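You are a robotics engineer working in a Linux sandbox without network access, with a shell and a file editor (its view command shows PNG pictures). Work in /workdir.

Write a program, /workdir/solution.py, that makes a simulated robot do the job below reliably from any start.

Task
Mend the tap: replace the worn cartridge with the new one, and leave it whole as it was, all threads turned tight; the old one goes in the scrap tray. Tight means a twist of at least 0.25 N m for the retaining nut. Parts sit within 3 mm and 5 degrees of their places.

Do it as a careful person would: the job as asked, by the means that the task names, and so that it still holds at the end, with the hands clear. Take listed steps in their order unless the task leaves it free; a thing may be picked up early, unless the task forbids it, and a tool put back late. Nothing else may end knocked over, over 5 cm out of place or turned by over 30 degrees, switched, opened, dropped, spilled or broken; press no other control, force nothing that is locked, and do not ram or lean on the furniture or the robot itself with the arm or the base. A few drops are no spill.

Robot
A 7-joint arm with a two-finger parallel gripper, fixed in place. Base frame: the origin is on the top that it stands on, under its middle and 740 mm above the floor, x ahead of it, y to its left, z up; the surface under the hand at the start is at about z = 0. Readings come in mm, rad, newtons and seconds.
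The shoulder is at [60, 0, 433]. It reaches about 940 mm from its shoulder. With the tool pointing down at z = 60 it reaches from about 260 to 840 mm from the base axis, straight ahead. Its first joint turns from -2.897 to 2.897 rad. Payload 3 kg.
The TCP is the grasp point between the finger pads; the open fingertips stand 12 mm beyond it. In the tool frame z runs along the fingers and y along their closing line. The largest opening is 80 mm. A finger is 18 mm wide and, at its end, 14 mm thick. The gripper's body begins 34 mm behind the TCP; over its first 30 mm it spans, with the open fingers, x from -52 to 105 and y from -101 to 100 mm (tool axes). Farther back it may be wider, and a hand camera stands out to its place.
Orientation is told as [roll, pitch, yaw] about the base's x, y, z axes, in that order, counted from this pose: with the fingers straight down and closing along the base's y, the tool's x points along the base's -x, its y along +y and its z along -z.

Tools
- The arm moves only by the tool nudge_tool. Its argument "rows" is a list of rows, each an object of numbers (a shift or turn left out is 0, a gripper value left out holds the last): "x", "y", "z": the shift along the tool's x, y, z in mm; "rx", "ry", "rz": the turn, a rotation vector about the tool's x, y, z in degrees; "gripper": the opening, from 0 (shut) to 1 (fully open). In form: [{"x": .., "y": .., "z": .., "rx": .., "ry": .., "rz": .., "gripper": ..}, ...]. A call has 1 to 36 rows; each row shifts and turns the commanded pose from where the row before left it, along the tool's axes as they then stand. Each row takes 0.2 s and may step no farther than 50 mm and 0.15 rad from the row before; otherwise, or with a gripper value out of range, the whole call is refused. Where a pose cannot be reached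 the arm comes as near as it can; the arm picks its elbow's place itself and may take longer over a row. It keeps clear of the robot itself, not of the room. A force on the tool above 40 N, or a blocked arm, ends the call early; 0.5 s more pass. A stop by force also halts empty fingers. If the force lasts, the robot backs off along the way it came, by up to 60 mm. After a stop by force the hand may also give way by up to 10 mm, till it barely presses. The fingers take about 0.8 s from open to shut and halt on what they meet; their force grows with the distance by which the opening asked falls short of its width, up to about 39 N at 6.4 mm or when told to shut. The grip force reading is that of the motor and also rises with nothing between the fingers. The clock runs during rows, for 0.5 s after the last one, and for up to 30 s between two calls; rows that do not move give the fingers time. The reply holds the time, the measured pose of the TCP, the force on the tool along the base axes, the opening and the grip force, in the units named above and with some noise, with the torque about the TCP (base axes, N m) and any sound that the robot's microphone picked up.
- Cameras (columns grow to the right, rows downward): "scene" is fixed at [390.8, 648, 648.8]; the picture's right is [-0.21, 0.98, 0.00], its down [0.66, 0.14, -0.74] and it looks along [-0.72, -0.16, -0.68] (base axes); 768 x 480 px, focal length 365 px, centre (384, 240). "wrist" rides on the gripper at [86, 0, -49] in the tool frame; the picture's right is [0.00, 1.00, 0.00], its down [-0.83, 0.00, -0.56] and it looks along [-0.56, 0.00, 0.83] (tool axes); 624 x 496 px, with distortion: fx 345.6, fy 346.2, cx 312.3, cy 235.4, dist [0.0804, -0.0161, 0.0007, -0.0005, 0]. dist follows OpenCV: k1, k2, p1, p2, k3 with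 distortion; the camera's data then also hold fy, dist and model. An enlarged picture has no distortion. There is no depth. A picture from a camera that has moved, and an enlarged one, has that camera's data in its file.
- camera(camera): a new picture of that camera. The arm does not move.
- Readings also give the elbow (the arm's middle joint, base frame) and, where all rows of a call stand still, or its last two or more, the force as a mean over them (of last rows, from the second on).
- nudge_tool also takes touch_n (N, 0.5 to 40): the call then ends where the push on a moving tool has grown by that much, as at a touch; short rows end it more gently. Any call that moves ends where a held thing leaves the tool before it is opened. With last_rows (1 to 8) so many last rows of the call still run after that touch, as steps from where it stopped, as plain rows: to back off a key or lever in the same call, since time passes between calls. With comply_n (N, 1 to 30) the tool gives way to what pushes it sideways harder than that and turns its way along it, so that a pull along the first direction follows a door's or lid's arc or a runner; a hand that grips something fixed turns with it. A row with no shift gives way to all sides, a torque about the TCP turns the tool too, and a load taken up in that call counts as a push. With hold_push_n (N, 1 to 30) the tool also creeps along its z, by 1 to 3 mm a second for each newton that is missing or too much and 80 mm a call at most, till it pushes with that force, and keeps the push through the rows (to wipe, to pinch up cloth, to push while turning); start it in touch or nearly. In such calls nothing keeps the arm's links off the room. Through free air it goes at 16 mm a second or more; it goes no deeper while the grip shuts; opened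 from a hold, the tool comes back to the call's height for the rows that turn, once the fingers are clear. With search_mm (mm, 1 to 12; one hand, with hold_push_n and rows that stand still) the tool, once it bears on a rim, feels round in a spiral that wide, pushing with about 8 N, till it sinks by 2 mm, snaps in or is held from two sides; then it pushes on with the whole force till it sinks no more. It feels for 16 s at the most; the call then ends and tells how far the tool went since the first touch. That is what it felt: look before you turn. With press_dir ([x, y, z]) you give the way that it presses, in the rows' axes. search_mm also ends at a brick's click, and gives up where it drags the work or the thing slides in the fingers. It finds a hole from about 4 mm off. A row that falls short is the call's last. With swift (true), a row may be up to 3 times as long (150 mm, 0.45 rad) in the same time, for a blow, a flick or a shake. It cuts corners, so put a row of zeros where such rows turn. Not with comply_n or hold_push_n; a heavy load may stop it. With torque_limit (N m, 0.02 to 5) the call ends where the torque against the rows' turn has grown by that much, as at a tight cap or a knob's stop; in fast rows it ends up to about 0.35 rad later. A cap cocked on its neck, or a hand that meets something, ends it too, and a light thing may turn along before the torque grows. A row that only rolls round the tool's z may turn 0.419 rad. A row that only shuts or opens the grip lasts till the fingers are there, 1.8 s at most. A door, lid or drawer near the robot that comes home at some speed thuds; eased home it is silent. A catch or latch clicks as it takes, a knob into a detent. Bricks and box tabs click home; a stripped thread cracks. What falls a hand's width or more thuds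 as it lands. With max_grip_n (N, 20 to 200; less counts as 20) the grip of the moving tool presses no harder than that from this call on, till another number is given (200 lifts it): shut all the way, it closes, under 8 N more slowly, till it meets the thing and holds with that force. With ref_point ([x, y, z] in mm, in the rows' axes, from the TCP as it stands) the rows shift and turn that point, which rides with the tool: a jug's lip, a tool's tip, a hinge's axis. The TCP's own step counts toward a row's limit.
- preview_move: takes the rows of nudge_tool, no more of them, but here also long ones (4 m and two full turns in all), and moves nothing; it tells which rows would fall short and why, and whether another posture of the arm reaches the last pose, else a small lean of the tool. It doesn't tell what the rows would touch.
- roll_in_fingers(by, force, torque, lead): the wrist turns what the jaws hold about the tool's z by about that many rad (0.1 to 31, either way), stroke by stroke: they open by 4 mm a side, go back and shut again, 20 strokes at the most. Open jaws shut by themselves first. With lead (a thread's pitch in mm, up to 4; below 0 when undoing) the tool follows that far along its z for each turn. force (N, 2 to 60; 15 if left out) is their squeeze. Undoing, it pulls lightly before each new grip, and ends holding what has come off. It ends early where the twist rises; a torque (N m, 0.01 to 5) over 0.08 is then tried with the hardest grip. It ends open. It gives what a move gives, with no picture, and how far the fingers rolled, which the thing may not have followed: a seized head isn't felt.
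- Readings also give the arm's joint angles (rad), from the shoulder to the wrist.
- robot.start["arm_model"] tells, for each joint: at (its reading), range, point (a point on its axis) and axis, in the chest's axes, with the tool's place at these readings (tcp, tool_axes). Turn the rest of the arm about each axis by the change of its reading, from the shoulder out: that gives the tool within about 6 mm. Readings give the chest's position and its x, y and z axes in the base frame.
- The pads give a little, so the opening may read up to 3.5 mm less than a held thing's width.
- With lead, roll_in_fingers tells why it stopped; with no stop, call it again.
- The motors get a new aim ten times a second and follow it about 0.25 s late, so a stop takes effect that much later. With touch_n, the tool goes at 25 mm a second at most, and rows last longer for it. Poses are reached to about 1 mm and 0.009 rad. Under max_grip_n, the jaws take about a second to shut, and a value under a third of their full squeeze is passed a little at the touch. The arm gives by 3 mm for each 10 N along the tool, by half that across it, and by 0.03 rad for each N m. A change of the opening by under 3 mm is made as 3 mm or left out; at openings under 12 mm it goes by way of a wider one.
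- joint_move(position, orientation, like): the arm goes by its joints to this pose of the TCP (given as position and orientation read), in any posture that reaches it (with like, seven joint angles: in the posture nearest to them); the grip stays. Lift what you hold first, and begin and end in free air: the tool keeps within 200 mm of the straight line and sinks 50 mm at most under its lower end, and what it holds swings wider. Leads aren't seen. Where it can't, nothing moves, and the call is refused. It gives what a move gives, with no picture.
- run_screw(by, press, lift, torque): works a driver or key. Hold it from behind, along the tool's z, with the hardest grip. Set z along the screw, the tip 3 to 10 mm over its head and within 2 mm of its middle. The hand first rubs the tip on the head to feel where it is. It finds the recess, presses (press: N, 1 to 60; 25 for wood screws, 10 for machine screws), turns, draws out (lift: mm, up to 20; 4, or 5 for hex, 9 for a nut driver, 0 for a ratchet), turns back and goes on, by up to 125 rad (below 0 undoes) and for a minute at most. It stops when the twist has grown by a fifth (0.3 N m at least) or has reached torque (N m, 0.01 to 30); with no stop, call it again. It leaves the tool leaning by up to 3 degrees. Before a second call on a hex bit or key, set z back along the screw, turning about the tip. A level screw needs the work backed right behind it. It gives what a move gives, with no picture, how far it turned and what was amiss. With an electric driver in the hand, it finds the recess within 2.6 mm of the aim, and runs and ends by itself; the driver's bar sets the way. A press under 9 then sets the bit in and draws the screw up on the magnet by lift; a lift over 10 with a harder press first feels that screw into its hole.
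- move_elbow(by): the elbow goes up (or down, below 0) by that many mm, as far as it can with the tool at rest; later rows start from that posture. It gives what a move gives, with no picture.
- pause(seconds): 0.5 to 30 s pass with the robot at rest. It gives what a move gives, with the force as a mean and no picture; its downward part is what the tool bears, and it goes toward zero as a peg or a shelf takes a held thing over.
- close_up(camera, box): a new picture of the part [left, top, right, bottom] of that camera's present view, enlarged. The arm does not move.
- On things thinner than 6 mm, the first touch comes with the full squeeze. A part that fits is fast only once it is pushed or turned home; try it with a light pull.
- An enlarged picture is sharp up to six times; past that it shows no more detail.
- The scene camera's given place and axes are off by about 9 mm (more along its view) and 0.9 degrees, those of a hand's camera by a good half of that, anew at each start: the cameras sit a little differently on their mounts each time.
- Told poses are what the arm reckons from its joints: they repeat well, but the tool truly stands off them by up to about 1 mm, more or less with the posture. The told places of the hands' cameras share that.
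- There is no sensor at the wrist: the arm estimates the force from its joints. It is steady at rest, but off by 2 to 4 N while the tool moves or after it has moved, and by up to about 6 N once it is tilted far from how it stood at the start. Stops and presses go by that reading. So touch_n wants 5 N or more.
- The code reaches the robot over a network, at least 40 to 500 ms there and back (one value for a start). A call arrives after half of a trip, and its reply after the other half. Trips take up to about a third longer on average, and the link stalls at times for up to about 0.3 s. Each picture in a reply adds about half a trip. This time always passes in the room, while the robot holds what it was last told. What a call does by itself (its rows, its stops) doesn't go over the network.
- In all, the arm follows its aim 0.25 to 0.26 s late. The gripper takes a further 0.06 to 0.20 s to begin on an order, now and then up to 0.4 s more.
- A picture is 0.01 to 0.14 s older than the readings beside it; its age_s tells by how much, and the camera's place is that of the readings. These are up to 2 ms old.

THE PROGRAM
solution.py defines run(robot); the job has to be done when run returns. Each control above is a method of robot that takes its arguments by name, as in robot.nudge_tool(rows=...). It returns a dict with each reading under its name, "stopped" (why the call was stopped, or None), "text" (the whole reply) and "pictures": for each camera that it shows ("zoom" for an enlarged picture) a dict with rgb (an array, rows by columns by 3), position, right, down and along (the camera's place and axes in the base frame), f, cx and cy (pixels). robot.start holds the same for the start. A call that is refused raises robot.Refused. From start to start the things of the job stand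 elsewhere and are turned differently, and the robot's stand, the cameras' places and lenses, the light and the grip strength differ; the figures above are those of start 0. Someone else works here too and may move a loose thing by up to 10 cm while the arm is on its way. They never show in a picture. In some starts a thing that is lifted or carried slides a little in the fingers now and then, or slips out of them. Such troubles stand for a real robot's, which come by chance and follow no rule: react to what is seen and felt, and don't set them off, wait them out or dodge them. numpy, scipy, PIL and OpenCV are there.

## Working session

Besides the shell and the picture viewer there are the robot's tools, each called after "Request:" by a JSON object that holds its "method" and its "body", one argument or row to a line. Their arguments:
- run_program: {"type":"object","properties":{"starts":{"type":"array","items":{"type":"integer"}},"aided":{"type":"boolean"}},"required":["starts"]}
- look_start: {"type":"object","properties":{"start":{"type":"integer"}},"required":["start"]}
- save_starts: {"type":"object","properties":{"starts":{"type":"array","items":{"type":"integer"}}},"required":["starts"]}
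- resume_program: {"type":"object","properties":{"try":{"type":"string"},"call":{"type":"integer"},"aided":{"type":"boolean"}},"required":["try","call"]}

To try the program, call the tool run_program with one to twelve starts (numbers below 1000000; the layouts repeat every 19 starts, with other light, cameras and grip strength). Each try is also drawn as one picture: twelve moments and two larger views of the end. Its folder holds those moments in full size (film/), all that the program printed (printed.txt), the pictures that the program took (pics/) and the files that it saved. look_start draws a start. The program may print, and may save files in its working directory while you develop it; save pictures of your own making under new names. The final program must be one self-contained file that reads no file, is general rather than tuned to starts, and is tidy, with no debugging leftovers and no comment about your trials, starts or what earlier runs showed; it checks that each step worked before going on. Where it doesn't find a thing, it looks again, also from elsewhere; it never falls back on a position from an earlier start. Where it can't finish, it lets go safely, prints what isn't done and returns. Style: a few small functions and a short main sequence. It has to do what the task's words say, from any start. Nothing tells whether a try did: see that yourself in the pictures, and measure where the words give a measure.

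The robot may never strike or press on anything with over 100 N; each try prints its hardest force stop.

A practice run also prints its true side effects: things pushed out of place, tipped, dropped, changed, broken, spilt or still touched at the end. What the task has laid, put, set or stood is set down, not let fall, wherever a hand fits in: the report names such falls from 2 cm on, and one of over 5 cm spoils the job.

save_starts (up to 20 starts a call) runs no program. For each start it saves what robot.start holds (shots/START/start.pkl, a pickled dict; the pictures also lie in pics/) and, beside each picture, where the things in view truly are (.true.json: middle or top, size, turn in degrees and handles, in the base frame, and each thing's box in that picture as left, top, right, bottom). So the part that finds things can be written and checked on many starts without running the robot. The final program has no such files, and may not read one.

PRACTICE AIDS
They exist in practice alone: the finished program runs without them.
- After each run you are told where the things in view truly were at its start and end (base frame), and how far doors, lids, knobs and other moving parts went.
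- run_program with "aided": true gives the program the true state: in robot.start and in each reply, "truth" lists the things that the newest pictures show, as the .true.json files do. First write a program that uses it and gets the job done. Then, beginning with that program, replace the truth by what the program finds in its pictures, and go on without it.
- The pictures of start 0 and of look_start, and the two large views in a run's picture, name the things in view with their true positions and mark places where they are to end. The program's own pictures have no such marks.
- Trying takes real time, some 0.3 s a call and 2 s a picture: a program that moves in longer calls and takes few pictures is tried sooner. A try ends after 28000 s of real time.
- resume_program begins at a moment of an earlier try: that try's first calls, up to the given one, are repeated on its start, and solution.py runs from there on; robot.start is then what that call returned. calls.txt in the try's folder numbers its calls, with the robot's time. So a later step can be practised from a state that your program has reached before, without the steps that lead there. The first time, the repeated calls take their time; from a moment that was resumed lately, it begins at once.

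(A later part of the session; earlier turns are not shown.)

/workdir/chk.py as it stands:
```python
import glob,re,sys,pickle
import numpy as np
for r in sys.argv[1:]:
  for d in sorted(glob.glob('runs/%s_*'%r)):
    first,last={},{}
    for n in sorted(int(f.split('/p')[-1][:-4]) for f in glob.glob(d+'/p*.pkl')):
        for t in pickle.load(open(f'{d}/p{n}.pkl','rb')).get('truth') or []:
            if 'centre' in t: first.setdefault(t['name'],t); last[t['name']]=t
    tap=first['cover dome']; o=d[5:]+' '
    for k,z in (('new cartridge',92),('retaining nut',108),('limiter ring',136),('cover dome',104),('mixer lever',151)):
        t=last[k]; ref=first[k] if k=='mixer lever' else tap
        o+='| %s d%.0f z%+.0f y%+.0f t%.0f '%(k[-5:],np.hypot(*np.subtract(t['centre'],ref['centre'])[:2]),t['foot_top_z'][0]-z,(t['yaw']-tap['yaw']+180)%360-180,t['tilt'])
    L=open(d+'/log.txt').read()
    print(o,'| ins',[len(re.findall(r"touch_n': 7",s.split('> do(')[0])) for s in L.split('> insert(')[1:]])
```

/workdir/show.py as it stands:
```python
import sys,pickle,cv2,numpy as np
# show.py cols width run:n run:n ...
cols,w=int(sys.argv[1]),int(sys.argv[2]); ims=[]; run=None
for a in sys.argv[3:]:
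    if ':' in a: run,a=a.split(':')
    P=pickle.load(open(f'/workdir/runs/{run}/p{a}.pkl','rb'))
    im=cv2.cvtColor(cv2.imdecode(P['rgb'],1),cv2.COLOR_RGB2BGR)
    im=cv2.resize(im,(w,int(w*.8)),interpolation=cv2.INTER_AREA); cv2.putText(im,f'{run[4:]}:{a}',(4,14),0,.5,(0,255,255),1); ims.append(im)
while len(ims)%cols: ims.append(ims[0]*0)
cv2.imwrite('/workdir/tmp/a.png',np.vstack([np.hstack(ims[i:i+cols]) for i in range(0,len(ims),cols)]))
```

Request:
{"method": "run_program", "body": {
  "starts": [218,222,121,112,225,226,227,229,230,231,232,237],
  "aided": true
}}

```text
start 218: the program ran to its end; ended at 742 s after 432 calls; force stops 0; side effects: none; picture: runs/046_start218/film.png
truly, at the start (base frame, mm): new cartridge middle [689.0, 513.0, 37.0], turned 20.0 degrees; cover dome middle [370.0, 209.0, 126.0], turned 45.0 degrees; mixer lever middle [392.0, 188.0, 167.0], turned 45.0 degrees; scrap tray top [440.0, 451.0, 4.0], turned -107.0 degrees; tap leaflet middle [131.0, 475.0, 133.0], turned 45.0 degrees
truly, at the end (base frame, mm): cover dome middle [370.0, 209.0, 126.0], turned 45.0 degrees; mixer lever middle [392.0, 188.0, 167.0], turned 45.0 degrees; worn cartridge middle [440.0, 452.0, 41.0], turned -34.0 degrees; scrap tray top [440.0, 451.0, 4.0], turned -107.0 degrees; scrap tray middle [440.0, 451.0, 14.0], turned -107.0 degrees; tap leaflet middle [131.0, 475.0, 133.0], turned 45.0 degrees
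347 Trying again, as the new cartridge does not lie right in the fingers.
returned

start 222: the program ran to its end; ended at 812 s after 423 calls; force stops 0; side effects: none; picture: runs/046_start222/film.png
truly, at the start (base frame, mm): new cartridge middle [592.0, 601.0, 37.0], turned -127.0 degrees; cover dome middle [335.0, 245.0, 126.0], turned 45.0 degrees; mixer lever middle [356.0, 223.0, 167.0], turned 45.0 degrees; scrap tray top [526.0, 399.0, 4.0], turned -99.0 degrees; tap leaflet middle [206.0, 518.0, 133.0], turned 45.0 degrees
truly, at the end (base frame, mm): cover dome middle [335.0, 245.0, 126.0], turned 45.0 degrees; mixer lever middle [357.0, 223.0, 167.0], turned 45.0 degrees; worn cartridge middle [525.0, 399.0, 41.0], turned -42.0 degrees; scrap tray top [526.0, 399.0, 4.0], turned -99.0 degrees; tap leaflet middle [206.0, 518.0, 133.0], turned 45.0 degrees; scrap tray middle [526.0, 399.0, 14.0], turned -99.0 degrees
393 Trying again, as the new cartridge does not lie right in the fingers.
returned

start 121: the program ran to its end; ended at 749 s after 433 calls; force stops 2, the hardest at 40 N; side effects: none; picture: runs/046_start121/film.png
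truly, at the start (base frame, mm): new cartridge middle [288.0, 201.0, 37.0], turned -16.0 degrees; cover dome middle [370.0, 139.0, 126.0], turned 45.0 degrees; mixer lever middle [392.0, 117.0, 167.0], turned 45.0 degrees; scrap tray top [450.0, 287.0, 4.0], turned -35.0 degrees; tap leaflet middle [339.0, 488.0, 133.0], turned 46.0 degrees; scrap tray middle [450.0, 287.0, 14.0], turned -35.0 degrees
truly, at the end (base frame, mm): cover dome middle [370.0, 139.0, 126.0], turned 40.0 degrees; mixer lever middle [392.0, 118.0, 167.0], turned 47.0 degrees; worn cartridge middle [451.0, 286.0, 41.0], turned 21.0 degrees; scrap tray top [450.0, 287.0, 4.0], turned -35.0 degrees; scrap tray middle [450.0, 287.0, 14.0], turned -35.0 degrees; tap leaflet middle [339.0, 488.0, 133.0], turned 46.0 degrees
136 Trying again, as a part slipped out of the fingers.
returned

start 112: the program ran to its end; ended at 617 s after 395 calls; force stops 0; side effects: none; picture: runs/046_start112/film.png
truly, at the start (base frame, mm): new cartridge middle [270.0, 493.0, 37.0], turned -136.0 degrees; cover dome middle [214.0, 360.0, 126.0], turned 90.0 degrees; mixer lever middle [244.0, 360.0, 167.0], turned 90.0 degrees; scrap tray top [116.0, 509.0, 4.0], turned 76.0 degrees
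truly, at the end (base frame, mm): cover dome middle [214.0, 360.0, 126.0], turned 97.0 degrees; mixer lever middle [244.0, 360.0, 167.0], turned 90.0 degrees; worn cartridge middle [117.0, 512.0, 41.0], turned 128.0 degrees; scrap tray top [116.0, 509.0, 4.0], turned 77.0 degrees; scrap tray middle [116.0, 509.0, 14.0], turned 77.0 degrees; tap leaflet middle [-128.0, 434.0, 133.0], turned 90.0 degrees
returned

start 225: the program ran to its end; ended at 619 s after 393 calls; force stops 0; side effects: none; picture: runs/046_start225/film.png
truly, at the start (base frame, mm): new cartridge middle [812.0, -105.0, 37.0], turned -30.0 degrees; cover dome middle [410.0, -114.0, 126.0], turned 0.0 degrees; mixer lever middle [410.0, -144.0, 167.0], turned 0.0 degrees; scrap tray top [621.0, -20.0, 4.0], turned -154.0 degrees; tap leaflet middle [617.0, 240.0, 133.0], turned 8.0 degrees; scrap tray middle [621.0, -20.0, 14.0], turned -154.0 degrees
truly, at the end (base frame, mm): cover dome middle [410.0, -114.0, 126.0], turned 0.0 degrees; mixer lever middle [410.0, -144.0, 167.0], turned 0.0 degrees; worn cartridge middle [622.0, -20.0, 41.0], turned 80.0 degrees; scrap tray top [621.0, -20.0, 4.0], turned -154.0 degrees; scrap tray middle [621.0, -20.0, 14.0], turned -154.0 degrees
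returned

start 226: the program ran to its end; ended at 663 s after 380 calls; force stops 0; side effects: none; picture: runs/046_start226/film.png
truly, at the start (base frame, mm): new cartridge middle [270.0, 493.0, 37.0], turned -136.0 degrees; cover dome middle [214.0, 360.0, 126.0], turned 90.0 degrees; mixer lever middle [244.0, 360.0, 167.0], turned 90.0 degrees; scrap tray top [116.0, 509.0, 4.0], turned 76.0 degrees; tap leaflet middle [-128.0, 434.0, 133.0], turned 90.0 degrees; scrap tray middle [116.0, 509.0, 14.0], turned 76.0 degrees
truly, at the end (base frame, mm): cover dome middle [214.0, 360.0, 126.0], turned 90.0 degrees; mixer lever middle [244.0, 359.0, 167.0], turned 89.0 degrees; worn cartridge middle [118.0, 512.0, 41.0], turned 128.0 degrees; scrap tray top [116.0, 509.0, 4.0], turned 77.0 degrees; scrap tray middle [116.0, 509.0, 14.0], turned 77.0 degrees; tap leaflet middle [-128.0, 434.0, 133.0], turned 90.0 degrees
returned

start 227: the program ran to its end; ended at 619 s after 379 calls; force stops 0; side effects: none; picture: runs/046_start227/film.png
truly, at the start (base frame, mm): new cartridge middle [237.0, 260.0, 37.0], turned -41.0 degrees; cover dome middle [372.0, 533.0, 126.0], turned -135.0 degrees; mixer lever middle [351.0, 554.0, 167.0], turned -135.0 degrees; scrap tray top [373.0, 360.0, 4.0], turned -79.0 degrees; scrap tray middle [373.0, 360.0, 14.0], turned -79.0 degrees
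truly, at the end (base frame, mm): cover dome middle [372.0, 533.0, 126.0], turned -135.0 degrees; mixer lever middle [351.0, 554.0, 167.0], turned -135.0 degrees; worn cartridge middle [374.0, 363.0, 41.0], turned 121.0 degrees; scrap tray top [373.0, 360.0, 4.0], turned -79.0 degrees; scrap tray middle [373.0, 360.0, 14.0], turned -79.0 degrees
returned

start 229: the program ran to its end; ended at 628 s after 400 calls; force stops 0; side effects: none; picture: runs/046_start229/film.png
truly, at the start (base frame, mm): new cartridge middle [629.0, 501.0, 37.0], turned -31.0 degrees; cover dome middle [406.0, 174.0, 126.0], turned 45.0 degrees; mixer lever middle [427.0, 153.0, 167.0], turned 45.0 degrees; scrap tray top [585.0, 315.0, 4.0], turned -97.0 degrees
truly, at the end (base frame, mm): cover dome middle [406.0, 174.0, 126.0], turned 45.0 degrees; mixer lever middle [427.0, 153.0, 167.0], turned 45.0 degrees; worn cartridge middle [584.0, 314.0, 41.0], turned -27.0 degrees; scrap tray top [585.0, 315.0, 4.0], turned -97.0 degrees; tap leaflet middle [199.0, 409.0, 133.0], turned 28.0 degrees; scrap tray middle [585.0, 315.0, 14.0], turned -97.0 degrees
returned

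start 230: the program ran to its end; ended at 733 s after 399 calls; force stops 1, the hardest at 40 N; side effects: none; picture: runs/046_start230/film.png
truly, at the start (base frame, mm): new cartridge middle [668.0, -182.0, 37.0], turned -41.0 degrees; cover dome middle [360.0, -264.0, 126.0], turned 0.0 degrees; mixer lever middle [360.0, -294.0, 167.0], turned 0.0 degrees; scrap tray top [529.0, -261.0, 4.0], turned -114.0 degrees; scrap tray middle [529.0, -261.0, 14.0], turned -114.0 degrees
truly, at the end (base frame, mm): cover dome middle [360.0, -264.0, 126.0], turned 0.0 degrees; mixer lever middle [360.0, -294.0, 167.0], turned 1.0 degrees; worn cartridge middle [530.0, -261.0, 41.0], turned -34.0 degrees; scrap tray top [529.0, -261.0, 4.0], turned -114.0 degrees; scrap tray middle [529.0, -261.0, 14.0], turned -114.0 degrees; tap leaflet middle [471.0, 104.0, 133.0], turned 2.0 degrees
returned

start 231: the program ran to its end; ended at 739 s after 415 calls; force stops 0; side effects: none; picture: runs/046_start231/film.png
truly, at the start (base frame, mm): new cartridge middle [280.0, 224.0, 37.0], turned -50.0 degrees; cover dome middle [443.0, 462.0, 126.0], turned -135.0 degrees; mixer lever middle [421.0, 484.0, 167.0], turned -135.0 degrees; scrap tray top [436.0, 302.0, 4.0], turned -154.0 degrees; scrap tray middle [436.0, 302.0, 14.0], turned -154.0 degrees
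truly, at the end (base frame, mm): cover dome middle [443.0, 462.0, 126.0], turned -135.0 degrees; mixer lever middle [421.0, 484.0, 167.0], turned -135.0 degrees; worn cartridge middle [435.0, 304.0, 41.0], turned -126.0 degrees; scrap tray top [436.0, 302.0, 4.0], turned -154.0 degrees; scrap tray middle [436.0, 302.0, 14.0], turned -154.0 degrees
525 Trying again, as the limiter ring has been moved.
returned

start 232: the program ran to its end; ended at 743 s after 450 calls; force stops 2, the hardest at 40 N; side effects: none; picture: runs/046_start232/film.png
truly, at the start (base frame, mm): new cartridge middle [685.0, -54.0, 37.0], turned 170.0 degrees; cover dome middle [410.0, -164.0, 126.0], turned 0.0 degrees; mixer lever middle [410.0, -194.0, 167.0], turned 0.0 degrees; scrap tray top [535.0, -66.0, 4.0], turned 123.0 degrees
truly, at the end (base frame, mm): cover dome middle [410.0, -164.0, 126.0], turned 0.0 degrees; mixer lever middle [409.0, -194.0, 167.0], turned -2.0 degrees; worn cartridge middle [537.0, -68.0, 41.0], turned -5.0 degrees; scrap tray top [535.0, -66.0, 4.0], turned 123.0 degrees; scrap tray middle [535.0, -66.0, 14.0], turned 123.0 degrees; tap leaflet middle [520.0, 184.0, 133.0], turned 4.0 degrees
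590 Trying again, as the lever has been moved.
returned

start 237: the program ran to its end; ended at 1185 s after 650 calls; force stops 1, the hardest at 40 N; side effects: none; picture: runs/046_start237/film.png
truly, at the start (base frame, mm): new cartridge middle [689.0, 513.0, 37.0], turned 20.0 degrees; cover dome middle [370.0, 209.0, 126.0], turned 45.0 degrees; mixer lever middle [392.0, 188.0, 167.0], turned 45.0 degrees; scrap tray top [440.0, 451.0, 4.0], turned -107.0 degrees
truly, at the end (base frame, mm): cover dome middle [370.0, 209.0, 126.0], turned 45.0 degrees; mixer lever middle [392.0, 188.0, 167.0], turned 46.0 degrees; worn cartridge middle [441.0, 449.0, 41.0], turned -34.0 degrees; scrap tray top [442.0, 449.0, 4.0], turned -106.0 degrees; scrap tray middle [442.0, 449.0, 14.0], turned -106.0 degrees; tap leaflet middle [131.0, 475.0, 133.0], turned 45.0 degrees
75 Trying again, as a part slipped out of the fingers.
133 Trying again, as a part slipped out of the fingers.
237 Trying again, as a part slipped out of the fingers.
586 Trying again, as the new cartridge does not lie right in the fingers.
956 Trying again, as a part slipped out of the fingers.
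1004 Trying again, as the lever does not lie right in the fingers.
1079 Trying again, as the lever does not lie right in the fingers.
returned
```

```bash
cd /workdir && cp -r src tmp/src_v7 && python3 chk.py 046; ./lg 046_start237 930 1190 170 | grep -v "nudge\|preview" | head -90
```

```text
046_start112 | ridge d1 z+0 y+0 t0 | g nut d0 z+0 y+23 t0 |  ring d0 z+0 y+13 t0 |  dome d0 z+0 y+7 t0 | lever d0 z+0 y+0 t0  | ins [1, 1, 3, 1, 1]
046_start121 | ridge d2 z+0 y-1 t0 | g nut d0 z+0 y+171 t0 |  ring d1 z+0 y-95 t0 |  dome d0 z+0 y-5 t0 | lever d1 z+0 y+2 t0  | ins [1, 1, 1, 1, 3]
046_start218 | ridge d2 z+0 y+0 t0 | g nut d0 z+0 y+157 t0 |  ring d1 z+0 y+0 t0 |  dome d0 z+0 y+0 t0 | lever d0 z+0 y+0 t0  | ins [0, 1, 1, 1, 2, 1]
046_start222 | ridge d2 z+0 y-1 t0 | g nut d0 z+0 y-7 t0 |  ring d1 z+0 y+0 t0 |  dome d0 z+0 y+0 t0 | lever d1 z+0 y+0 t0  | ins [0, 1, 1, 1, 1, 1]
046_start225 | ridge d1 z+0 y-2 t0 | g nut d0 z+0 y+154 t0 |  ring d0 z+0 y+0 t0 |  dome d0 z+0 y+0 t0 | lever d0 z+0 y+0 t0  | ins [1, 1, 1, 1, 1]
046_start226 | ridge d2 z+0 y+1 t0 | g nut d0 z+0 y-179 t0 |  ring d0 z+0 y+0 t0 |  dome d0 z+0 y+0 t0 | lever d1 z+0 y-1 t0  | ins [1, 1, 1, 1, 1]
046_start227 | ridge d1 z+0 y+0 t0 | g nut d0 z+0 y+164 t0 |  ring d1 z+0 y+1 t0 |  dome d0 z+0 y+0 t0 | lever d0 z+0 y+0 t0  | ins [1, 1, 1, 1, 1]
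046_start229 | ridge d1 z+0 y-1 t0 | g nut d0 z+0 y+149 t0 |  ring d0 z+0 y+0 t0 |  dome d0 z+0 y+0 t0 | lever d0 z+0 y+0 t0  | ins [1, 1, 1, 1, 1]
046_start230 | ridge d2 z+0 y+1 t0 | g nut d0 z+0 y+168 t0 |  ring d1 z+0 y+0 t0 |  dome d0 z+0 y+0 t0 | lever d0 z+0 y+1 t0  | ins [1, 1, 1, 1, 1]
046_start231 | ridge d2 z+0 y-1 t0 | g nut d0 z+0 y+174 t0 |  ring d0 z+0 y+1 t0 |  dome d0 z+0 y+0 t0 | lever d0 z+0 y+0 t0  | ins [1, 1, 1, 1, 1]
046_start232 | ridge d2 z+0 y+0 t0 | g nut d0 z+0 y-8 t0 |  ring d0 z+0 y+1 t0 |  dome d0 z+0 y+0 t0 | lever d1 z+0 y-2 t0  | ins [1, 1, 1, 1, 5]
046_start237 | ridge d2 z+0 y+1 t0 | g nut d0 z+0 y+174 t0 |  ring d1 z+0 y-18 t0 |  dome d0 z+0 y+0 t0 | lever d0 z+0 y+1 t0  | ins [0, 1, 1, 1, 1, 0, 0, 1]
 948.9 #533 pic
 948.9 < fit((pic533), lever, M[ 264.19 328.96 25.2 -37.71 -110.22 -133.9 ]) = (2.29, M[ 264.19 329.24 25.2 -34.97 -103.72 -139. ])
 948.9 > grasp(lever, M[ 264.19 329.24 25.2 -34.97 -103.72 -139. ], [ 265.3 330.91 23.67 -126.72 -19.98 23.49])
 954.3 > draw_back()
 956.2 Trying again, as a part slipped out of the fingers.
 956.2 > recover(lever)
 957.2 > let_go()
 958.7 > draw_back()
 962.0 > locate(lever)
 962.0 > examine(lever, [288.69 350.22 0. ])
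 962.0 > watch([288.69 350.22 0. ], -103.14)
 963.7 #543 pic | lever [248.0, 378.0, 12.0] y46 t176 z-7.0
 963.7 < glance() = False [440. 447.5 0. 74.05 -0. 0. ]
 963.7 #544 pic
 963.7 > watch([288.69 350.22 0. ], -33.14)
 972.1 #546 pic
 972.1 < glance() = False [440. 447.5 0. 74.05 -0. 0. ]
 972.1 #547 pic
 972.1 > watch([288.69 350.22 0. ], 36.86)
 975.3 #549 pic
 975.3 < glance() = False [440. 447.5 0. 74.05 -0. 0. ]
 975.3 #550 pic
 975.3 < recognise((pic544, pic547, pic550), lever, [288.69 350.22 0. ]) = (2.42, M[ 271.5 354.94 23.85 -32.15 -106.72 -135.41]) cpu 11
 975.3 < examine = (2.42, M[ 271.5 354.94 23.85 -32.15 -106.72 -135.41])
 975.3 < settled(lever, M[ 271.5 354.94 23.85 -32.15 -106.72 -135.41]) = M[ 271.5 354.94 25.23 -32.15 -106.72 -135.41]
 975.3 > pick_up(lever)
 975.3 < choose_grip(lever) = [ 272.74 356.49 23.67 -132.31 -17.32 26.47]
 975.3 > hover(lever, M[ 271.5 354.94 25.23 -32.15 -106.72 -135.41], [ 272.74 356.49 23.67 -132.31 -17.32 26.47])
 996.2 #555 pic
 996.2 < fit((pic555), lever, M[ 271.5 354.94 25.23 -32.15 -106.72 -135.41]) = (1.95, M[ 271.21 355.07 25.23 -31.99 -106.34 -135.71])
 996.2 > grasp(lever, M[ 271.21 355.07 25.23 -31.99 -106.34 -135.71], [ 272.45 356.63 23.67 -132.15 -17.39 26.42])
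1000.9 > draw_back()
1004.7 > insert(lever)
1004.7 #561 pic | lever [274.0, 395.0, 223.0] y46 t176 z204.0
1004.7 < fit((pic561), lever, M[ 298.16 372.53 235.89 -33.29 -107.84 -134.63]) = (1.50, M[ 298.56 372.76 235.84 -37.39 -112.01 -131.34])
1004.7 < fit((pic561), lever, M[ 298.16 372.53 235.89 -33.29 -107.84 -134.63]) = (1.83, M[ 294.37 369.91 234.77 -94.42 -158.95 -68.71])
1004.7 < fit((pic561), lever, M[ 298.31 372.51 235.84 -38.39 -112.01 -131.34]) = (1.51, M[ 298.57 372.54 235.95 -33.72 -105.04 -137.83])
1004.7 < fit((pic561), lever, M[ 294.37 369.91 234.77 -101.42 -158.95 -68.71]) = (1.87, M[ 293.65 369.53 234.53 -109.2 -162.26 -58.06])
1004.7 < measure(lever) = True M[ 5.96 -0.97 -3.61 -104.93 -3.02 -145.81]
1004.7 Trying again, as the lever does not lie right in the fingers.
1004.7 > recover(lever)
1006.7 > draw_back()
1006.7 < draw_back = False
1006.7 > set_down(lever, arr, 3)
1006.7 #563 pic
1006.7 < fit((pic563), lever, M[ 293.67 369.71 234.28 -109.54 -162.27 -57.55]) = (1.89, M[ 293.35 369.59 234.21 -112.24 -163.24 -54.39])
1006.7 < fit((pic563), lever, M[ 293.67 369.71 234.28 -109.54 -162.27 -57.55]) = (1.95, M[ 292.99 369.5 234.13 -112.94 -163.54 -53.27])
1006.7 < fit((pic563), lever, M[ 293.1 369.34 234.21 -112.24 -163.24 -54.39]) = (1.95, M[ 292.99 369.51 234.14 -112.52 -163.35 -53.91])
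1006.7 < fit((pic563), lever, M[ 292.74 369.25 234.13 -112.94 -163.54 -53.27]) = (1.93, M[ 292.79 369.44 234.07 -112.14 -163.21 -54.03])
1006.7 < measure(lever) = True M[ 5.96 -1.1 -3.72 -105.31 -2.83 -145.63]
1006.7 < choose_spot(lever, arr) = ([610. 405. 0.], _) cpu 6
1018.3 #566 pic | lever [643.0, 405.0, 233.0] y-58 t94 z209.0
1018.3 < glance() = False [440. 447.5 0. 74.05 -0. 0. ]
1018.3 #567 pic
1018.3 < fit((pic567), lever, M[610.54 404.99 228.78 16.19 78.71 44.38]) = (2.10, M[610.26 405.14 226.08 20.99 79.16 44.22])
1018.3 < fit((pic567), lever, M[610.54 404.99 228.78 16.19 78.71 44.38]) = (2.37, M[610.57 405.1 226.78 9.61 76.96 41.59])
1018.3 < fit((pic567), lever, M[610.26 405.14 226.08 37.99 79.16 44.22]) = (2.24, M[610.13 405.12 225.89 35.61 79.41 43.32])
1018.3 < fit((pic567), lever, M[610.57 405.1 226.78 1.61 76.96 41.59]) = (2.38, M[610.39 404.85 226.19 1.41 76.49 41.92])
1018.3 < measure(lever) = True M[ 5.87 -0.94 -3.63 -101.04 -3.89 -145.91]
1028.1 < settled(lever, M[609.64 404.47 17.64 20.9 79.65 44.2 ]) = M[609.64 404.47 17.64 20.9 79.65 44.2 ]
1028.1 > let_go()
1029.4 > draw_back()
1033.3 > let_go()
1034.6 > draw_back()
1034.6 < draw_back = False
1034.6 > locate(lever)
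1034.6 > examine(lever, [609.64 404.47 0. ])
1034.6 > watch([609.64 404.47 0. ], -213.65)
1037.0 #576 pic | lever [646.0, 407.0, 18.0] y26 t90 z-12.0
1037.0 < glance() = True [446.42 447.45 0. 74.05 -0. 0. ]
1037.0 #577 pic
1037.0 > watch([609.64 404.47 0. ], -143.65)
1040.2 #579 pic
1040.2 < glance() = True [444.15 447.03 0. 74.05 -0. 0. ]
1040.2 #580 pic
1040.2 > watch([609.64 404.47 0. ], -73.65)
1048.7 #582 pic
1048.7 < glance() = False [444.15 447.03 0. 74.05 -0. 0. ]
1048.7 #583 pic
1048.7 < recognise((pic577, pic580, pic583), lever, [609.64 404.47 0. ]) = (2.08, M[612.63 406.82 21.13 19.82 78.93 41.38]) cpu 12
1048.7 < examine = (2.08, M[612.63 406.82 21.13 19.82 78.93 41.38])
1048.7 < settled(lever, M[612.63 406.82 21.13 19.82 78.93 41.38]) = M[612.63 406.82 22.22 19.82 78.93 41.38]
1048.7 > pick_up(lever)
1048.7 < choose_grip(lever) = [615.72 402.08 26.21 116.92 4.5 11.13]
1048.7 > hover(lever, M[612.63 406.82 22.22 19.82 78.93 41.38], [615.72 402.08 26.21 116.92 4.5 11.13])
1062.9 #586 move_e0 {'by': 150} [585.6 438.2 236.4 -53.6 0.1 0.1] F [1.6, 0.8, -0.4] Tz 0.12 gap 60.8 q3 -0.3 e44 {'out of reach, approached ': 'row 1'}
1070.1 #589 pic
1070.1 < fit((pic589), lever, M[612.63 406.82 22.22 19.82 78.93 41.38]) = (3.35, M[613.07 407.47 22.22 17.23 80.72 37.77])
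1070.1 > grasp(lever, M[613.07 407.47 22.22 17.23 80.72 37.77], [615.95 402.6 26.21 114.33 5. 10.91])
1075.8 > draw_back()
```

Request:
{"method": "run_program", "body": {
  "starts": [233,234,235,236,238,239,240,241,242,243,244,245],
  "aided": true
}}

```text
start 233: the program ran to its end; ended at 760 s after 434 calls; force stops 0; side effects: none; picture: runs/047_start233/film.png
truly, at the start (base frame, mm): new cartridge middle [663.0, -261.0, 37.0], turned -60.0 degrees; cover dome middle [410.0, -214.0, 126.0], turned 0.0 degrees; mixer lever middle [410.0, -244.0, 167.0], turned 0.0 degrees; scrap tray top [604.0, -131.0, 4.0], turned -18.0 degrees; tap leaflet middle [540.0, 125.0, 133.0], turned -4.0 degrees; scrap tray middle [604.0, -131.0, 14.0], turned -18.0 degrees
truly, at the end (base frame, mm): cover dome middle [410.0, -214.0, 126.0], turned 0.0 degrees; mixer lever middle [409.0, -244.0, 167.0], turned -2.0 degrees; worn cartridge middle [607.0, -132.0, 41.0], turned 46.0 degrees; scrap tray top [604.0, -131.0, 4.0], turned -18.0 degrees; scrap tray middle [604.0, -131.0, 14.0], turned -18.0 degrees; tap leaflet middle [540.0, 125.0, 133.0], turned -4.0 degrees
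75 Trying again, as a part slipped out of the fingers.
returned

start 234: the program ran to its end; ended at 894 s after 447 calls; force stops 1, the hardest at 40 N; side effects: none; picture: runs/047_start234/film.png
truly, at the start (base frame, mm): new cartridge middle [347.0, 372.0, 37.0], turned 140.0 degrees; cover dome middle [335.0, 174.0, 126.0], turned 45.0 degrees; mixer lever middle [356.0, 153.0, 167.0], turned 45.0 degrees; scrap tray top [469.0, 302.0, 4.0], turned -158.0 degrees
truly, at the end (base frame, mm): cover dome middle [335.0, 174.0, 126.0], turned 45.0 degrees; mixer lever middle [357.0, 153.0, 167.0], turned 46.0 degrees; worn cartridge middle [471.0, 303.0, 41.0], turned 72.0 degrees; scrap tray top [469.0, 302.0, 4.0], turned -158.0 degrees; scrap tray middle [469.0, 302.0, 14.0], turned -158.0 degrees; tap leaflet middle [167.0, 477.0, 133.0], turned 52.0 degrees
313 Trying again, as the retaining nut did not meet the ground where it should.
returned

start 235: the program ran to its end; ended at 729 s after 404 calls; force stops 2, the hardest at 40 N; side effects: none; picture: runs/047_start235/film.png
truly, at the start (base frame, mm): new cartridge middle [288.0, 201.0, 37.0], turned -16.0 degrees; cover dome middle [370.0, 139.0, 126.0], turned 45.0 degrees; mixer lever middle [392.0, 117.0, 167.0], turned 45.0 degrees; scrap tray top [450.0, 287.0, 4.0], turned -35.0 degrees; tap leaflet middle [339.0, 488.0, 133.0], turned 46.0 degrees
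truly, at the end (base frame, mm): cover dome middle [370.0, 139.0, 126.0], turned 45.0 degrees; mixer lever middle [392.0, 118.0, 167.0], turned 45.0 degrees; worn cartridge middle [450.0, 286.0, 41.0], turned 15.0 degrees; scrap tray top [450.0, 287.0, 4.0], turned -35.0 degrees; scrap tray middle [450.0, 287.0, 14.0], turned -35.0 degrees; tap leaflet middle [339.0, 488.0, 133.0], turned 46.0 degrees
returned

start 236: the program ran to its end; ended at 702 s after 387 calls; force stops 1, the hardest at 40 N; side effects: none; picture: runs/047_start236/film.png
truly, at the start (base frame, mm): new cartridge middle [534.0, -346.0, 37.0], turned -114.0 degrees; cover dome middle [410.0, -264.0, 126.0], turned 0.0 degrees; mixer lever middle [410.0, -294.0, 167.0], turned 0.0 degrees; scrap tray top [534.0, -151.0, 4.0], turned 121.0 degrees; scrap tray middle [534.0, -151.0, 14.0], turned 121.0 degrees
truly, at the end (base frame, mm): cover dome middle [410.0, -264.0, 126.0], turned 0.0 degrees; mixer lever middle [410.0, -294.0, 167.0], turned 1.0 degrees; worn cartridge middle [534.0, -153.0, 41.0], turned 7.0 degrees; scrap tray top [534.0, -151.0, 4.0], turned 121.0 degrees; scrap tray middle [534.0, -151.0, 14.0], turned 121.0 degrees; tap leaflet middle [481.0, 86.0, 133.0], turned -2.0 degrees
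returned

start 238: the program ran to its end; ended at 782 s after 457 calls; force stops 1, the hardest at 40 N; side effects: none; picture: runs/047_start238/film.png
truly, at the start (base frame, mm): new cartridge middle [293.0, -473.0, 37.0], turned 16.0 degrees; cover dome middle [209.0, -300.0, 126.0], turned -45.0 degrees; mixer lever middle [188.0, -321.0, 167.0], turned -45.0 degrees; scrap tray top [475.0, -407.0, 4.0], turned -129.0 degrees
truly, at the end (base frame, mm): cover dome middle [209.0, -300.0, 126.0], turned -45.0 degrees; mixer lever middle [188.0, -321.0, 167.0], turned -45.0 degrees; worn cartridge middle [475.0, -408.0, 41.0], turned -72.0 degrees; scrap tray top [475.0, -407.0, 4.0], turned -129.0 degrees; tap leaflet middle [474.0, -109.0, 133.0], turned -50.0 degrees; scrap tray middle [475.0, -407.0, 14.0], turned -129.0 degrees
353 Trying again, as a part slipped out of the fingers.
returned

start 239: the program ran to its end; ended at 770 s after 470 calls; force stops 0; side effects: none; picture: runs/047_start239/film.png
truly, at the start (base frame, mm): new cartridge middle [556.0, 563.0, 37.0], turned -137.0 degrees; cover dome middle [335.0, 245.0, 126.0], turned 45.0 degrees; mixer lever middle [356.0, 224.0, 167.0], turned 45.0 degrees; scrap tray top [457.0, 439.0, 4.0], turned 57.0 degrees; tap leaflet middle [175.0, 545.0, 133.0], turned 46.0 degrees
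truly, at the end (base frame, mm): cover dome middle [335.0, 245.0, 126.0], turned 45.0 degrees; mixer lever middle [357.0, 224.0, 167.0], turned 45.0 degrees; worn cartridge middle [459.0, 440.0, 41.0], turned 93.0 degrees; scrap tray top [457.0, 439.0, 4.0], turned 57.0 degrees; scrap tray middle [457.0, 439.0, 14.0], turned 57.0 degrees; tap leaflet middle [175.0, 545.0, 133.0], turned 46.0 degrees
503 Trying again, as the limiter ring has been moved.
576 Trying again, as the limiter ring has been moved.
610 Trying again, as the limiter ring has been moved.
returned

start 240: the program ran to its end; ended at 675 s after 420 calls; force stops 0; side effects: none; picture: runs/047_start240/film.png
truly, at the start (base frame, mm): new cartridge middle [659.0, 259.0, 37.0], turned -52.0 degrees; cover dome middle [406.0, 103.0, 126.0], turned 45.0 degrees; mixer lever middle [427.0, 82.0, 167.0], turned 45.0 degrees; scrap tray top [409.0, 283.0, 4.0], turned 11.0 degrees
truly, at the end (base frame, mm): cover dome middle [406.0, 103.0, 126.0], turned -53.0 degrees; mixer lever middle [427.0, 82.0, 167.0], turned 45.0 degrees; worn cartridge middle [411.0, 283.0, 41.0], turned 74.0 degrees; scrap tray top [409.0, 283.0, 4.0], turned 11.0 degrees; scrap tray middle [409.0, 283.0, 14.0], turned 11.0 degrees
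93 Trying again, as a part slipped out of the fingers.
returned

start 241: the program ran to its end; ended at 667 s after 419 calls; force stops 1, the hardest at 40 N; side effects: none; picture: runs/047_start241/film.png
truly, at the start (base frame, mm): new cartridge middle [592.0, 601.0, 37.0], turned -127.0 degrees; cover dome middle [335.0, 245.0, 126.0], turned 45.0 degrees; mixer lever middle [356.0, 223.0, 167.0], turned 45.0 degrees; scrap tray top [526.0, 399.0, 4.0], turned -99.0 degrees; tap leaflet middle [206.0, 518.0, 133.0], turned 45.0 degrees; scrap tray middle [526.0, 399.0, 14.0], turned -99.0 degrees
truly, at the end (base frame, mm): cover dome middle [335.0, 245.0, 126.0], turned 45.0 degrees; mixer lever middle [357.0, 224.0, 167.0], turned 45.0 degrees; worn cartridge middle [526.0, 399.0, 41.0], turned -43.0 degrees; scrap tray top [526.0, 399.0, 4.0], turned -99.0 degrees; tap leaflet middle [206.0, 518.0, 133.0], turned 45.0 degrees; scrap tray middle [526.0, 399.0, 14.0], turned -99.0 degrees
315 Trying again, as the new cartridge does not lie right in the fingers.
returned

start 242: the program ran to its end; ended at 687 s after 439 calls; force stops 1, the hardest at 40 N; side effects: none; picture: runs/047_start242/film.png
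truly, at the start (base frame, mm): new cartridge middle [377.0, 404.0, 37.0], turned -35.0 degrees; cover dome middle [370.0, 139.0, 126.0], turned 45.0 degrees; mixer lever middle [392.0, 117.0, 167.0], turned 45.0 degrees; scrap tray top [539.0, 234.0, 4.0], turned -68.0 degrees; scrap tray middle [539.0, 234.0, 14.0], turned -68.0 degrees
truly, at the end (base frame, mm): cover dome middle [370.0, 139.0, 126.0], turned 47.0 degrees; mixer lever middle [393.0, 118.0, 167.0], turned 47.0 degrees; worn cartridge middle [539.0, 234.0, 41.0], turned -9.0 degrees; scrap tray top [539.0, 234.0, 4.0], turned -68.0 degrees; scrap tray middle [539.0, 234.0, 14.0], turned -68.0 degrees; tap leaflet middle [216.0, 466.0, 133.0], turned 45.0 degrees
511 Trying again, as the dome has been moved.
returned

start 243: the program ran to its end; ended at 603 s after 382 calls; force stops 0; side effects: none; picture: runs/047_start243/film.png
truly, at the start (base frame, mm): new cartridge middle [48.0, 361.0, 37.0], turned -103.0 degrees; cover dome middle [301.0, 604.0, 126.0], turned -135.0 degrees; mixer lever middle [280.0, 625.0, 167.0], turned -135.0 degrees; scrap tray top [197.0, 444.0, 4.0], turned 145.0 degrees; scrap tray middle [197.0, 444.0, 14.0], turned 145.0 degrees; tap leaflet middle [479.0, 269.0, 133.0], turned -139.0 degrees
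truly, at the end (base frame, mm): cover dome middle [301.0, 604.0, 126.0], turned -135.0 degrees; mixer lever middle [280.0, 625.0, 167.0], turned -135.0 degrees; worn cartridge middle [198.0, 446.0, 41.0], turned 157.0 degrees; scrap tray top [197.0, 444.0, 4.0], turned 145.0 degrees; scrap tray middle [197.0, 444.0, 14.0], turned 145.0 degrees; tap leaflet middle [479.0, 269.0, 133.0], turned -139.0 degrees
returned

start 244: the program ran to its end; ended at 645 s after 395 calls; force stops 1, the hardest at 40 N; side effects: none; picture: runs/047_start244/film.png
truly, at the start (base frame, mm): new cartridge middle [812.0, -105.0, 37.0], turned -30.0 degrees; cover dome middle [410.0, -114.0, 126.0], turned 0.0 degrees; mixer lever middle [410.0, -144.0, 167.0], turned 0.0 degrees; scrap tray top [621.0, -20.0, 4.0], turned -154.0 degrees; tap leaflet middle [617.0, 240.0, 133.0], turned 8.0 degrees; scrap tray middle [621.0, -20.0, 14.0], turned -154.0 degrees
truly, at the end (base frame, mm): cover dome middle [410.0, -114.0, 126.0], turned 0.0 degrees; mixer lever middle [410.0, -144.0, 167.0], turned 0.0 degrees; worn cartridge middle [623.0, -20.0, 41.0], turned 78.0 degrees; scrap tray top [621.0, -20.0, 4.0], turned -154.0 degrees; scrap tray middle [621.0, -20.0, 14.0], turned -154.0 degrees
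returned

start 245: the program ran to its end; ended at 628 s after 392 calls; force stops 0; side effects: none; picture: runs/047_start245/film.png
truly, at the start (base frame, mm): new cartridge middle [270.0, 493.0, 37.0], turned -136.0 degrees; cover dome middle [214.0, 360.0, 126.0], turned 90.0 degrees; mixer lever middle [244.0, 360.0, 167.0], turned 90.0 degrees; scrap tray top [116.0, 509.0, 4.0], turned 76.0 degrees; scrap tray middle [116.0, 509.0, 14.0], turned 76.0 degrees; tap leaflet middle [-128.0, 434.0, 133.0], turned 90.0 degrees
truly, at the end (base frame, mm): cover dome middle [214.0, 360.0, 126.0], turned 90.0 degrees; mixer lever middle [244.0, 361.0, 167.0], turned 92.0 degrees; worn cartridge middle [118.0, 510.0, 41.0], turned 128.0 degrees; scrap tray top [116.0, 509.0, 4.0], turned 77.0 degrees; scrap tray middle [116.0, 509.0, 14.0], turned 77.0 degrees; tap leaflet middle [-128.0, 434.0, 133.0], turned 90.0 degrees
returned
```

```bash
cd /workdir; python3 chk.py 047; ./lg 047_start239 490 650 190 | grep -v "nudge\|preview\|watch\|glance" | head -70; echo; ./lg 047_start234 285 330 200 | grep -v "preview" | tail -32
```

```text
047_start233 | ridge d2 z+0 y-3 t0 | g nut d0 z+0 y+157 t0 |  ring d1 z+0 y-1 t0 |  dome d0 z+0 y+0 t0 | lever d1 z+0 y-2 t0  | ins [2, 1, 1, 1, 2]
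047_start234 | ridge d1 z+0 y+1 t0 | g nut d0 z+0 y+135 t0 |  ring d0 z+0 y-21 t0 |  dome d0 z+0 y+0 t0 | lever d1 z+0 y+1 t0  | ins [1, 1, 1, 1, 1]
047_start235 | ridge d1 z+0 y-2 t0 | g nut d0 z+0 y+175 t0 |  ring d1 z+0 y+0 t0 |  dome d0 z+0 y+0 t0 | lever d1 z+0 y+0 t0  | ins [1, 1, 1, 1, 1]
047_start236 | ridge d1 z+0 y+2 t0 | g nut d0 z+0 y+166 t0 |  ring d0 z+0 y+0 t0 |  dome d0 z+0 y+0 t0 | lever d0 z+0 y+1 t0  | ins [2, 1, 1, 1, 1]
047_start238 | ridge d1 z+0 y-1 t0 | g nut d0 z+0 y+74 t0 |  ring d1 z+0 y+0 t0 |  dome d0 z+0 y+0 t0 | lever d0 z+0 y+0 t0  | ins [1, 1, 1, 1, 1]
047_start239 | ridge d2 z+0 y-1 t0 | g nut d0 z+0 y-172 t0 |  ring d1 z+0 y+0 t0 |  dome d0 z+0 y+0 t0 | lever d1 z+0 y+0 t0  | ins [1, 1, 1, 1, 1]
047_start240 | ridge d1 z+0 y+2 t0 | g nut d0 z+0 y+4 t0 |  ring d1 z+0 y+0 t0 |  dome d0 z+0 y-98 t0 | lever d0 z+0 y+0 t0  | ins [1, 1, 1, 1, 1]
047_start241 | ridge d1 z+0 y-1 t0 | g nut d0 z+0 y-19 t0 |  ring d1 z+0 y+0 t0 |  dome d0 z+0 y+0 t0 | lever d1 z+0 y+0 t0  | ins [0, 2, 1, 1, 1, 1]
047_start242 | ridge d1 z+0 y+0 t0 | g nut d0 z+0 y+155 t0 |  ring d0 z+0 y+1 t0 |  dome d0 z+0 y+2 t0 | lever d1 z+0 y+2 t0  | ins [1, 1, 1, 1, 3]
047_start243 | ridge d1 z+0 y-1 t0 | g nut d0 z+0 y+162 t0 |  ring d1 z+0 y-1 t0 |  dome d0 z+0 y+0 t0 | lever d0 z+0 y+0 t0  | ins [1, 1, 1, 1, 1]
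047_start244 | ridge d2 z+0 y+1 t0 | g nut d0 z+0 y+171 t0 |  ring d0 z+0 y+0 t0 |  dome d0 z+0 y+0 t0 | lever d0 z+0 y+0 t0  | ins [1, 1, 1, 1, 1]
047_start245 | ridge d2 z+0 y+0 t0 | g nut d0 z+0 y-1 t0 |  ring d1 z+0 y+0 t0 |  dome d0 z+0 y+0 t0 | lever d1 z+0 y+2 t0  | ins [1, 1, 1, 1, 3]
 490.6 #305 move_e0 {'by': 150} [334.2 244.8 236.4 146.9 -0. -0. ] F [0.9, -0.2, -2.2] Tz 0.21 gap 64.3 q3 0.9 e46 {'out of reach, approached ': 'row 1'}
 494.7 #307 pic
 494.7 < fit((pic304, pic307), nut, M[335.33 245.34 108. -45.07 0. 0. ]) = (2.86, M[335.41 245.08 108.63 -45.07 0. 0. ])
 494.7 > do(ring)
 494.7 > pick_up(ring)
 494.7 < choose_grip(ring) = [550.11 330.16 13.3 88.31 0. 0. ]
 494.7 > hover(ring, M[550.11 330.16 0. -41.69 0. 0. ], [550.11 330.16 13.3 88.31 0. 0. ])
 498.5 #310 move_e0 {'by': 150} [334.4 244.4 236.3 26.7 0.1 -0.1] F [-1.6, 0.0, -1.6] Tz 0.12 gap 48.4 q3 0.7 e34 {'out of reach, approached ': 'row 1'}
 503.0 #313 pic | ring [542.0, 265.0, 5.0] y48 t1 z0.0
 503.0 < fit((pic313), ring, M[550.11 330.16 0. -41.69 0. 0. ]) = (0.05, M[551.61 324.67 0. -41.69 0. 0. ])
 503.0 Trying again, as the ring has been moved.
 503.0 > recover(ring)
 503.0 > let_go()
 504.5 > draw_back()
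 507.7 > locate(ring)
 507.7 > examine(ring, [550.11 330.16 0. ])
 508.8 #317 move_e0 {'by': 150} [549.2 329.1 236.2 88.2 0.1 0.1] F [-1.3, 0.4, -2.3] Tz 0.18 gap 64.3 q3 0.4 e-53 {'out of reach, approached ': 'row 1'}
 510.6 #319 pic | ring [542.0, 261.0, 5.0] y48 t0 z0.0
 510.6 #320 pic
 512.0 #321 move_e0 {'by': 150} [575.9 299.6 236.8 131.5 0. 0. ] F [-2.3, -0.5, -0.7] Tz 0.24 gap 64.3 q3 0.4 e-48 {'out of reach, approached ': 'row 1'}
 514.6 #323 pic
 514.6 #324 pic
 516.0 #325 move_e0 {'by': 150} [586.9 344.3 237. 201.4 -0.2 -0.2] F [-1.7, 1.3, -1.2] Tz 0.23 gap 64.3 q3 0.5 e-68 {'out of reach, approached ': 'row 1'}
 523.6 #327 pic
 523.6 #328 pic
 523.6 < recognise((pic320, pic324, pic328), ring, [550.11 330.16 0. ]) = (0.94, M[512.65 364.23 50.7 -30.62 68.48 105.47]) cpu 8
 523.6 < examine = (0.94, M[512.65 364.23 50.7 -30.62 68.48 105.47])
 534.1 #330 pic
 537.4 #332 pic
 540.6 #334 pic
 542.0 #335 move_e0 {'by': 150} [380.3 285.2 376.7 131.7 0. 0. ] F [-0.4, 0.7, -1.7] Tz 0.14 gap 64.3 q3 -0.5 e-47 {'out of reach, approached ': 'row 1'}
 544.9 #337 pic
 544.9 > examine(ring, [535. 265. 0.])
 546.3 #338 move_e0 {'by': 150} [380.3 285.2 377.5 221.6 0.1 -0.1] F [-0.5, -1.0, -2.7] Tz 0.17 gap 64.3 q3 -0.5 e-51 {'out of reach, approached ': 'row 1'}
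 549.9 #340 pic
 549.9 #341 pic
 551.5 #342 move_e0 {'by': 150} [551.1 228.1 235.9 115.8 -0.1 -0.2] F [0.5, -0.8, 0.1] Tz 0.04 gap 64.3 q3 -0.3 e25 {'out of reach, approached ': 'row 1'}
 554.1 #344 pic
 554.1 #345 pic
 561.6 #347 pic
 561.6 #348 pic
 561.6 < recognise((pic341, pic345, pic348), ring, [535. 265. 0.]) = (3.41, M[ 542.59 260.97 10.04 164.48 -31.77 -175.53]) cpu 8
 561.6 < examine = (3.41, M[ 542.59 260.97 10.04 164.48 -31.77 -175.53])
 561.6 < settled(ring, M[ 542.59 260.97 10.04 164.48 -31.77 -175.53]) = M[542.34 261.02 0. 175. 0. 0. ]
 561.6 > pick_up(ring)
 561.6 < choose_grip(ring) = [542.34 261.02 13.3 18.31 0. 0. ]
 561.6 > hover(ring, M[542.34 261.02 0. -41.69 0. 0. ], [542.34 261.02 13.3 18.31 0. 0. ])
 571.6 #351 move_e0 {'by': 150} [515.3 299.6 236.3 -60.8 0.1 0.3] F [1.2, 0.3, -1.6] Tz 0.18 gap 48.4 q3 -0.6 e63 {'out of reach, approached ': 'row 1'}
 576.5 #354 pic
 576.5 < fit((pic354), ring, M[542.34 261.02 0. -41.69 0. 0. ]) = (0.90, M[542.58 260.98 0. -41.69 0. 0. ])
 576.5 Trying again, as the ring has been moved.
 576.5 > recover(ring)
 576.5 > let_go()
 578.0 > draw_back()
 581.4 > locate(ring)
 581.4 > examine(ring, [542.34 261.02 0. ])
 584.6 #359 pic
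 584.6 #360 pic
 587.5 #362 pic
 587.5 #363 pic
 595.0 #365 pic
 595.0 #366 pic
 595.0 < recognise((pic360, pic363, pic366), ring, [542.34 261.02 0. ]) = (3.62, M[541.98 261.07 10.11 130.36 -93.17 151.33]) cpu 9
 595.0 < examine = (3.62, M[541.98 261.07 10.11 130.36 -93.17 151.33])
 595.0 < settled(ring, M[541.98 261.07 10.11 130.36 -93.17 151.33]) = M[542.29 261.26 0. -67.11 0. 0. ]
 595.0 > pick_up(ring)
 595.0 < choose_grip(ring) = [542.29 261.26 13.3 -11.69 0. 0. ]
 595.0 > hover(ring, M[542.29 261.26 0. -41.69 0. 0. ], [542.29 261.26 13.3 -11.69 0. 0. ])
 606.5 #369 move_e0 {'by': 150} [522.5 295.8 236.1 -61.5 -0.2 -0.2] F [-0.4, 0.4, -4.0] Tz 0.18 gap 48.4 q3 -0.5 e47 {'out of reach, approached ': 'row 1'}
 610.7 #372 pic

 285.0 #150 nudge_9 {'touch_n': 8} [335.3 175.1 148.7 167.2 -0.1 0. ] F [0.0, -0.1, 1.4] Tz -0.37 gap 48.5 q3 0.8 e-96 
 286.6 #151 nudge_3 [335.1 174.7 207.1 167.3 0.1 0.5] F [-0.3, 0.2, 0.1] Tz -0.29 gap 48.5 q3 1.8 e-96 
 286.6 > set_down(nut, arr, 3)
 286.6 #152 pic | ring [251.0, 316.0, 5.0] y97 t0 z0.0 | nut [334.0, 175.0, 194.0] y-136 t1 z179.0
 286.6 < fit((pic152), nut, M[335.01 173.76 180.11 134.93 0.04 0.1 ]) = (3.69, M[333.96 173.93 180.18 134.93 0.18 0.99])
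 286.6 < fit((pic152), nut, M[335.01 173.76 180.11 134.93 0.04 0.1 ]) = (3.69, M[333.95 173.93 180.18 134.93 0.19 0.99])
 286.6 < measure(nut) = True M[ 0.17 0.07 -25.13 -32.38 0.05 -0.67]
 286.6 < choose_spot(nut, arr) = ([625. 300. 0.], _) cpu 2
 296.7 #160 nudge_12 [466. 258. 301.9 77.6 -0.1 0. ] F [-0.1, 1.2, -1.0] Tz -0.27 gap 48.5 q3 1.9 e0 
 301.0 #161 joint_0 {'position': [465.746429476441, 256.4563022565822, 300.0], 'like': [0.5636604449345539, 0.0, 0.0, 2.44, 0.0, 0.702, -0.7853981633974483], 'orientation': [0, 0, 1.3490586083320024]}
 304.1 #162 nudge_11 [625.3 300.6 205.5 -0. 0. 1. ] F [-0.3, 0.2, -0.8] Tz -0.17 gap 48.5 q3 2.2 e148 
 304.1 #163 pic | nut [625.0, 301.0, 193.0] y56 t1 z178.0
 304.1 < glance() = False [469.14 302.16 0. 21.8 -0. 0. ]
 304.1 #164 pic | nut [625.0, 300.0, 193.0] y56 t1 z179.0
 304.1 < fit((pic164), nut, M[624.18 299.62 179.26 -32.25 0.03 0.4 ]) = (4.31, M[624.76 299.62 178.81 -32.25 -0.05 0.44])
 304.1 < fit((pic164), nut, M[624.18 299.62 179.26 -32.25 0.03 0.4 ]) = (4.31, M[624.76 299.62 178.81 -32.25 -0.06 0.44])
 304.1 < measure(nut) = True M[ 0.15 0.07 -25.23 -32.38 -0.02 -0.62]
 307.5 #165 nudge_4 [625.3 300. 106.3 0.2 -0. 0.9] F [0.6, 0.6, -0.6] Tz -0.1 gap 48.3 q3 2.4 e151 
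 311.2 #166 nudge_3 {'touch_n': 8} [625.6 300.4 35.6 0.1 -0. 1. ] F [-0.2, 1.2, -0.5] Tz -0.07 gap 48.3 q3 2.5 e143 
 313.8 #167 nudge_16 {'touch_n': 5} [625.9 300.4 30.8 0.2 -0. 1. ] F [-0.1, 0.6, 0.4] Tz -0.18 gap 48.3 q3 2.5 e143 STOP 8: touch
 313.8 Trying again, as the nut did not meet the ground where it should.
 313.8 > recover(nut)
 315.1 #168 nudge_2 [625.9 300.4 30.8 0.2 -0. 1. ] F [0.0, 0.6, 0.2] Tz -0.18 gap 48.3 q3 2.5 e143 
 315.1 > draw_back()
 318.5 #169 nudge_5 {'touch_n': 14} [626.1 300.7 90.6 0.2 -0. 1. ] F [0.0, -0.3, -0.2] Tz -0.33 gap 48.3 q3 2.4 e150 
 320.5 #170 nudge_5 [626.4 300.8 207.3 0.2 -0.1 1. ] F [-0.2, 0.8, 0.2] Tz -0.15 gap 48.3 q3 2.2 e151 
 320.5 > set_down(nut, arr, 3)
 320.5 #171 pic | nut [627.0, 300.0, 190.0] y56 t1 z176.0
 320.5 < fit((pic171), nut, M[626.03 299.54 180.37 -32.24 -0.06 0.45]) = (4.44, M[626.59 299.53 176.24 -32.24 -0.07 0.73])
 320.5 < fit((pic171), nut, M[626.03 299.54 180.37 -32.24 -0.06 0.45]) = (4.44, M[626.59 299.53 176.24 -32.24 -0.07 0.73])
 320.5 < measure(nut) = True M[ 0.03 0.06 -28.91 -32.38 -0.04 -0.35]
 320.5 < choose_spot(nut, arr) = ([385. 510. 0.], _) cpu 3
```

```bash
cd /workdir && ./lg 047_start239 606 700 190 | grep "fit(\|Trying\|recogn\|choose_grip" | head; python3 show.py 3 520 047_start239:354 372 348
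```

```text
 610.7 < fit((pic372), ring, M[542.29 261.26 0. -41.69 0. 0. ]) = (1.49, M[542.21 261.52 0. -41.69 0. 0. ])
 610.7 Trying again, as the ring has been moved.
 630.2 < recognise((pic378, pic381, pic384), ring, [542.29 261.26 0. ]) = (3.53, M[ 542.23 260.88 10.2 -71.15 -139.84 109.56]) cpu 9
 630.2 < choose_grip(ring) = [542.46 261.18 17.3 158.31 0. 0. ]
 648.9 < fit((pic389), ring, M[542.46 261.18 0. -41.69 0. 0. ]) = (3.62, M[542.15 261.36 0. -41.69 0. 0. ])
 655.7 < fit((pic395), ring, M[541.65 261.13 176.74 -41.64 -0.05 0. ]) = (4.08, M[541.53 261.11 176.61 -41.64 0.26 0.48])
 655.7 < fit((pic395), ring, M[541.65 261.13 176.74 -41.64 -0.05 0. ]) = (4.08, M[541.53 261.11 176.6 -41.64 0.27 0.47])
 658.2 < fit((pic397), ring, M[335.15 244.89 179.51 -44.69 0.13 0.06]) = (4.59, M[335.41 244.73 179.72 -44.69 0.02 -0.08])
 658.2 < fit((pic397), ring, M[335.15 244.89 179.51 -44.69 0.13 0.06]) = (4.59, M[335.42 244.73 179.73 -44.69 0.01 -0.08])
 660.8 < fit((pic400), ring, M[334.99 245.59 157.19 -45.08 -0.05 -0.04]) = (3.85, M[335.27 245.45 157.35 -45.08 -0.08 -0.15])
```

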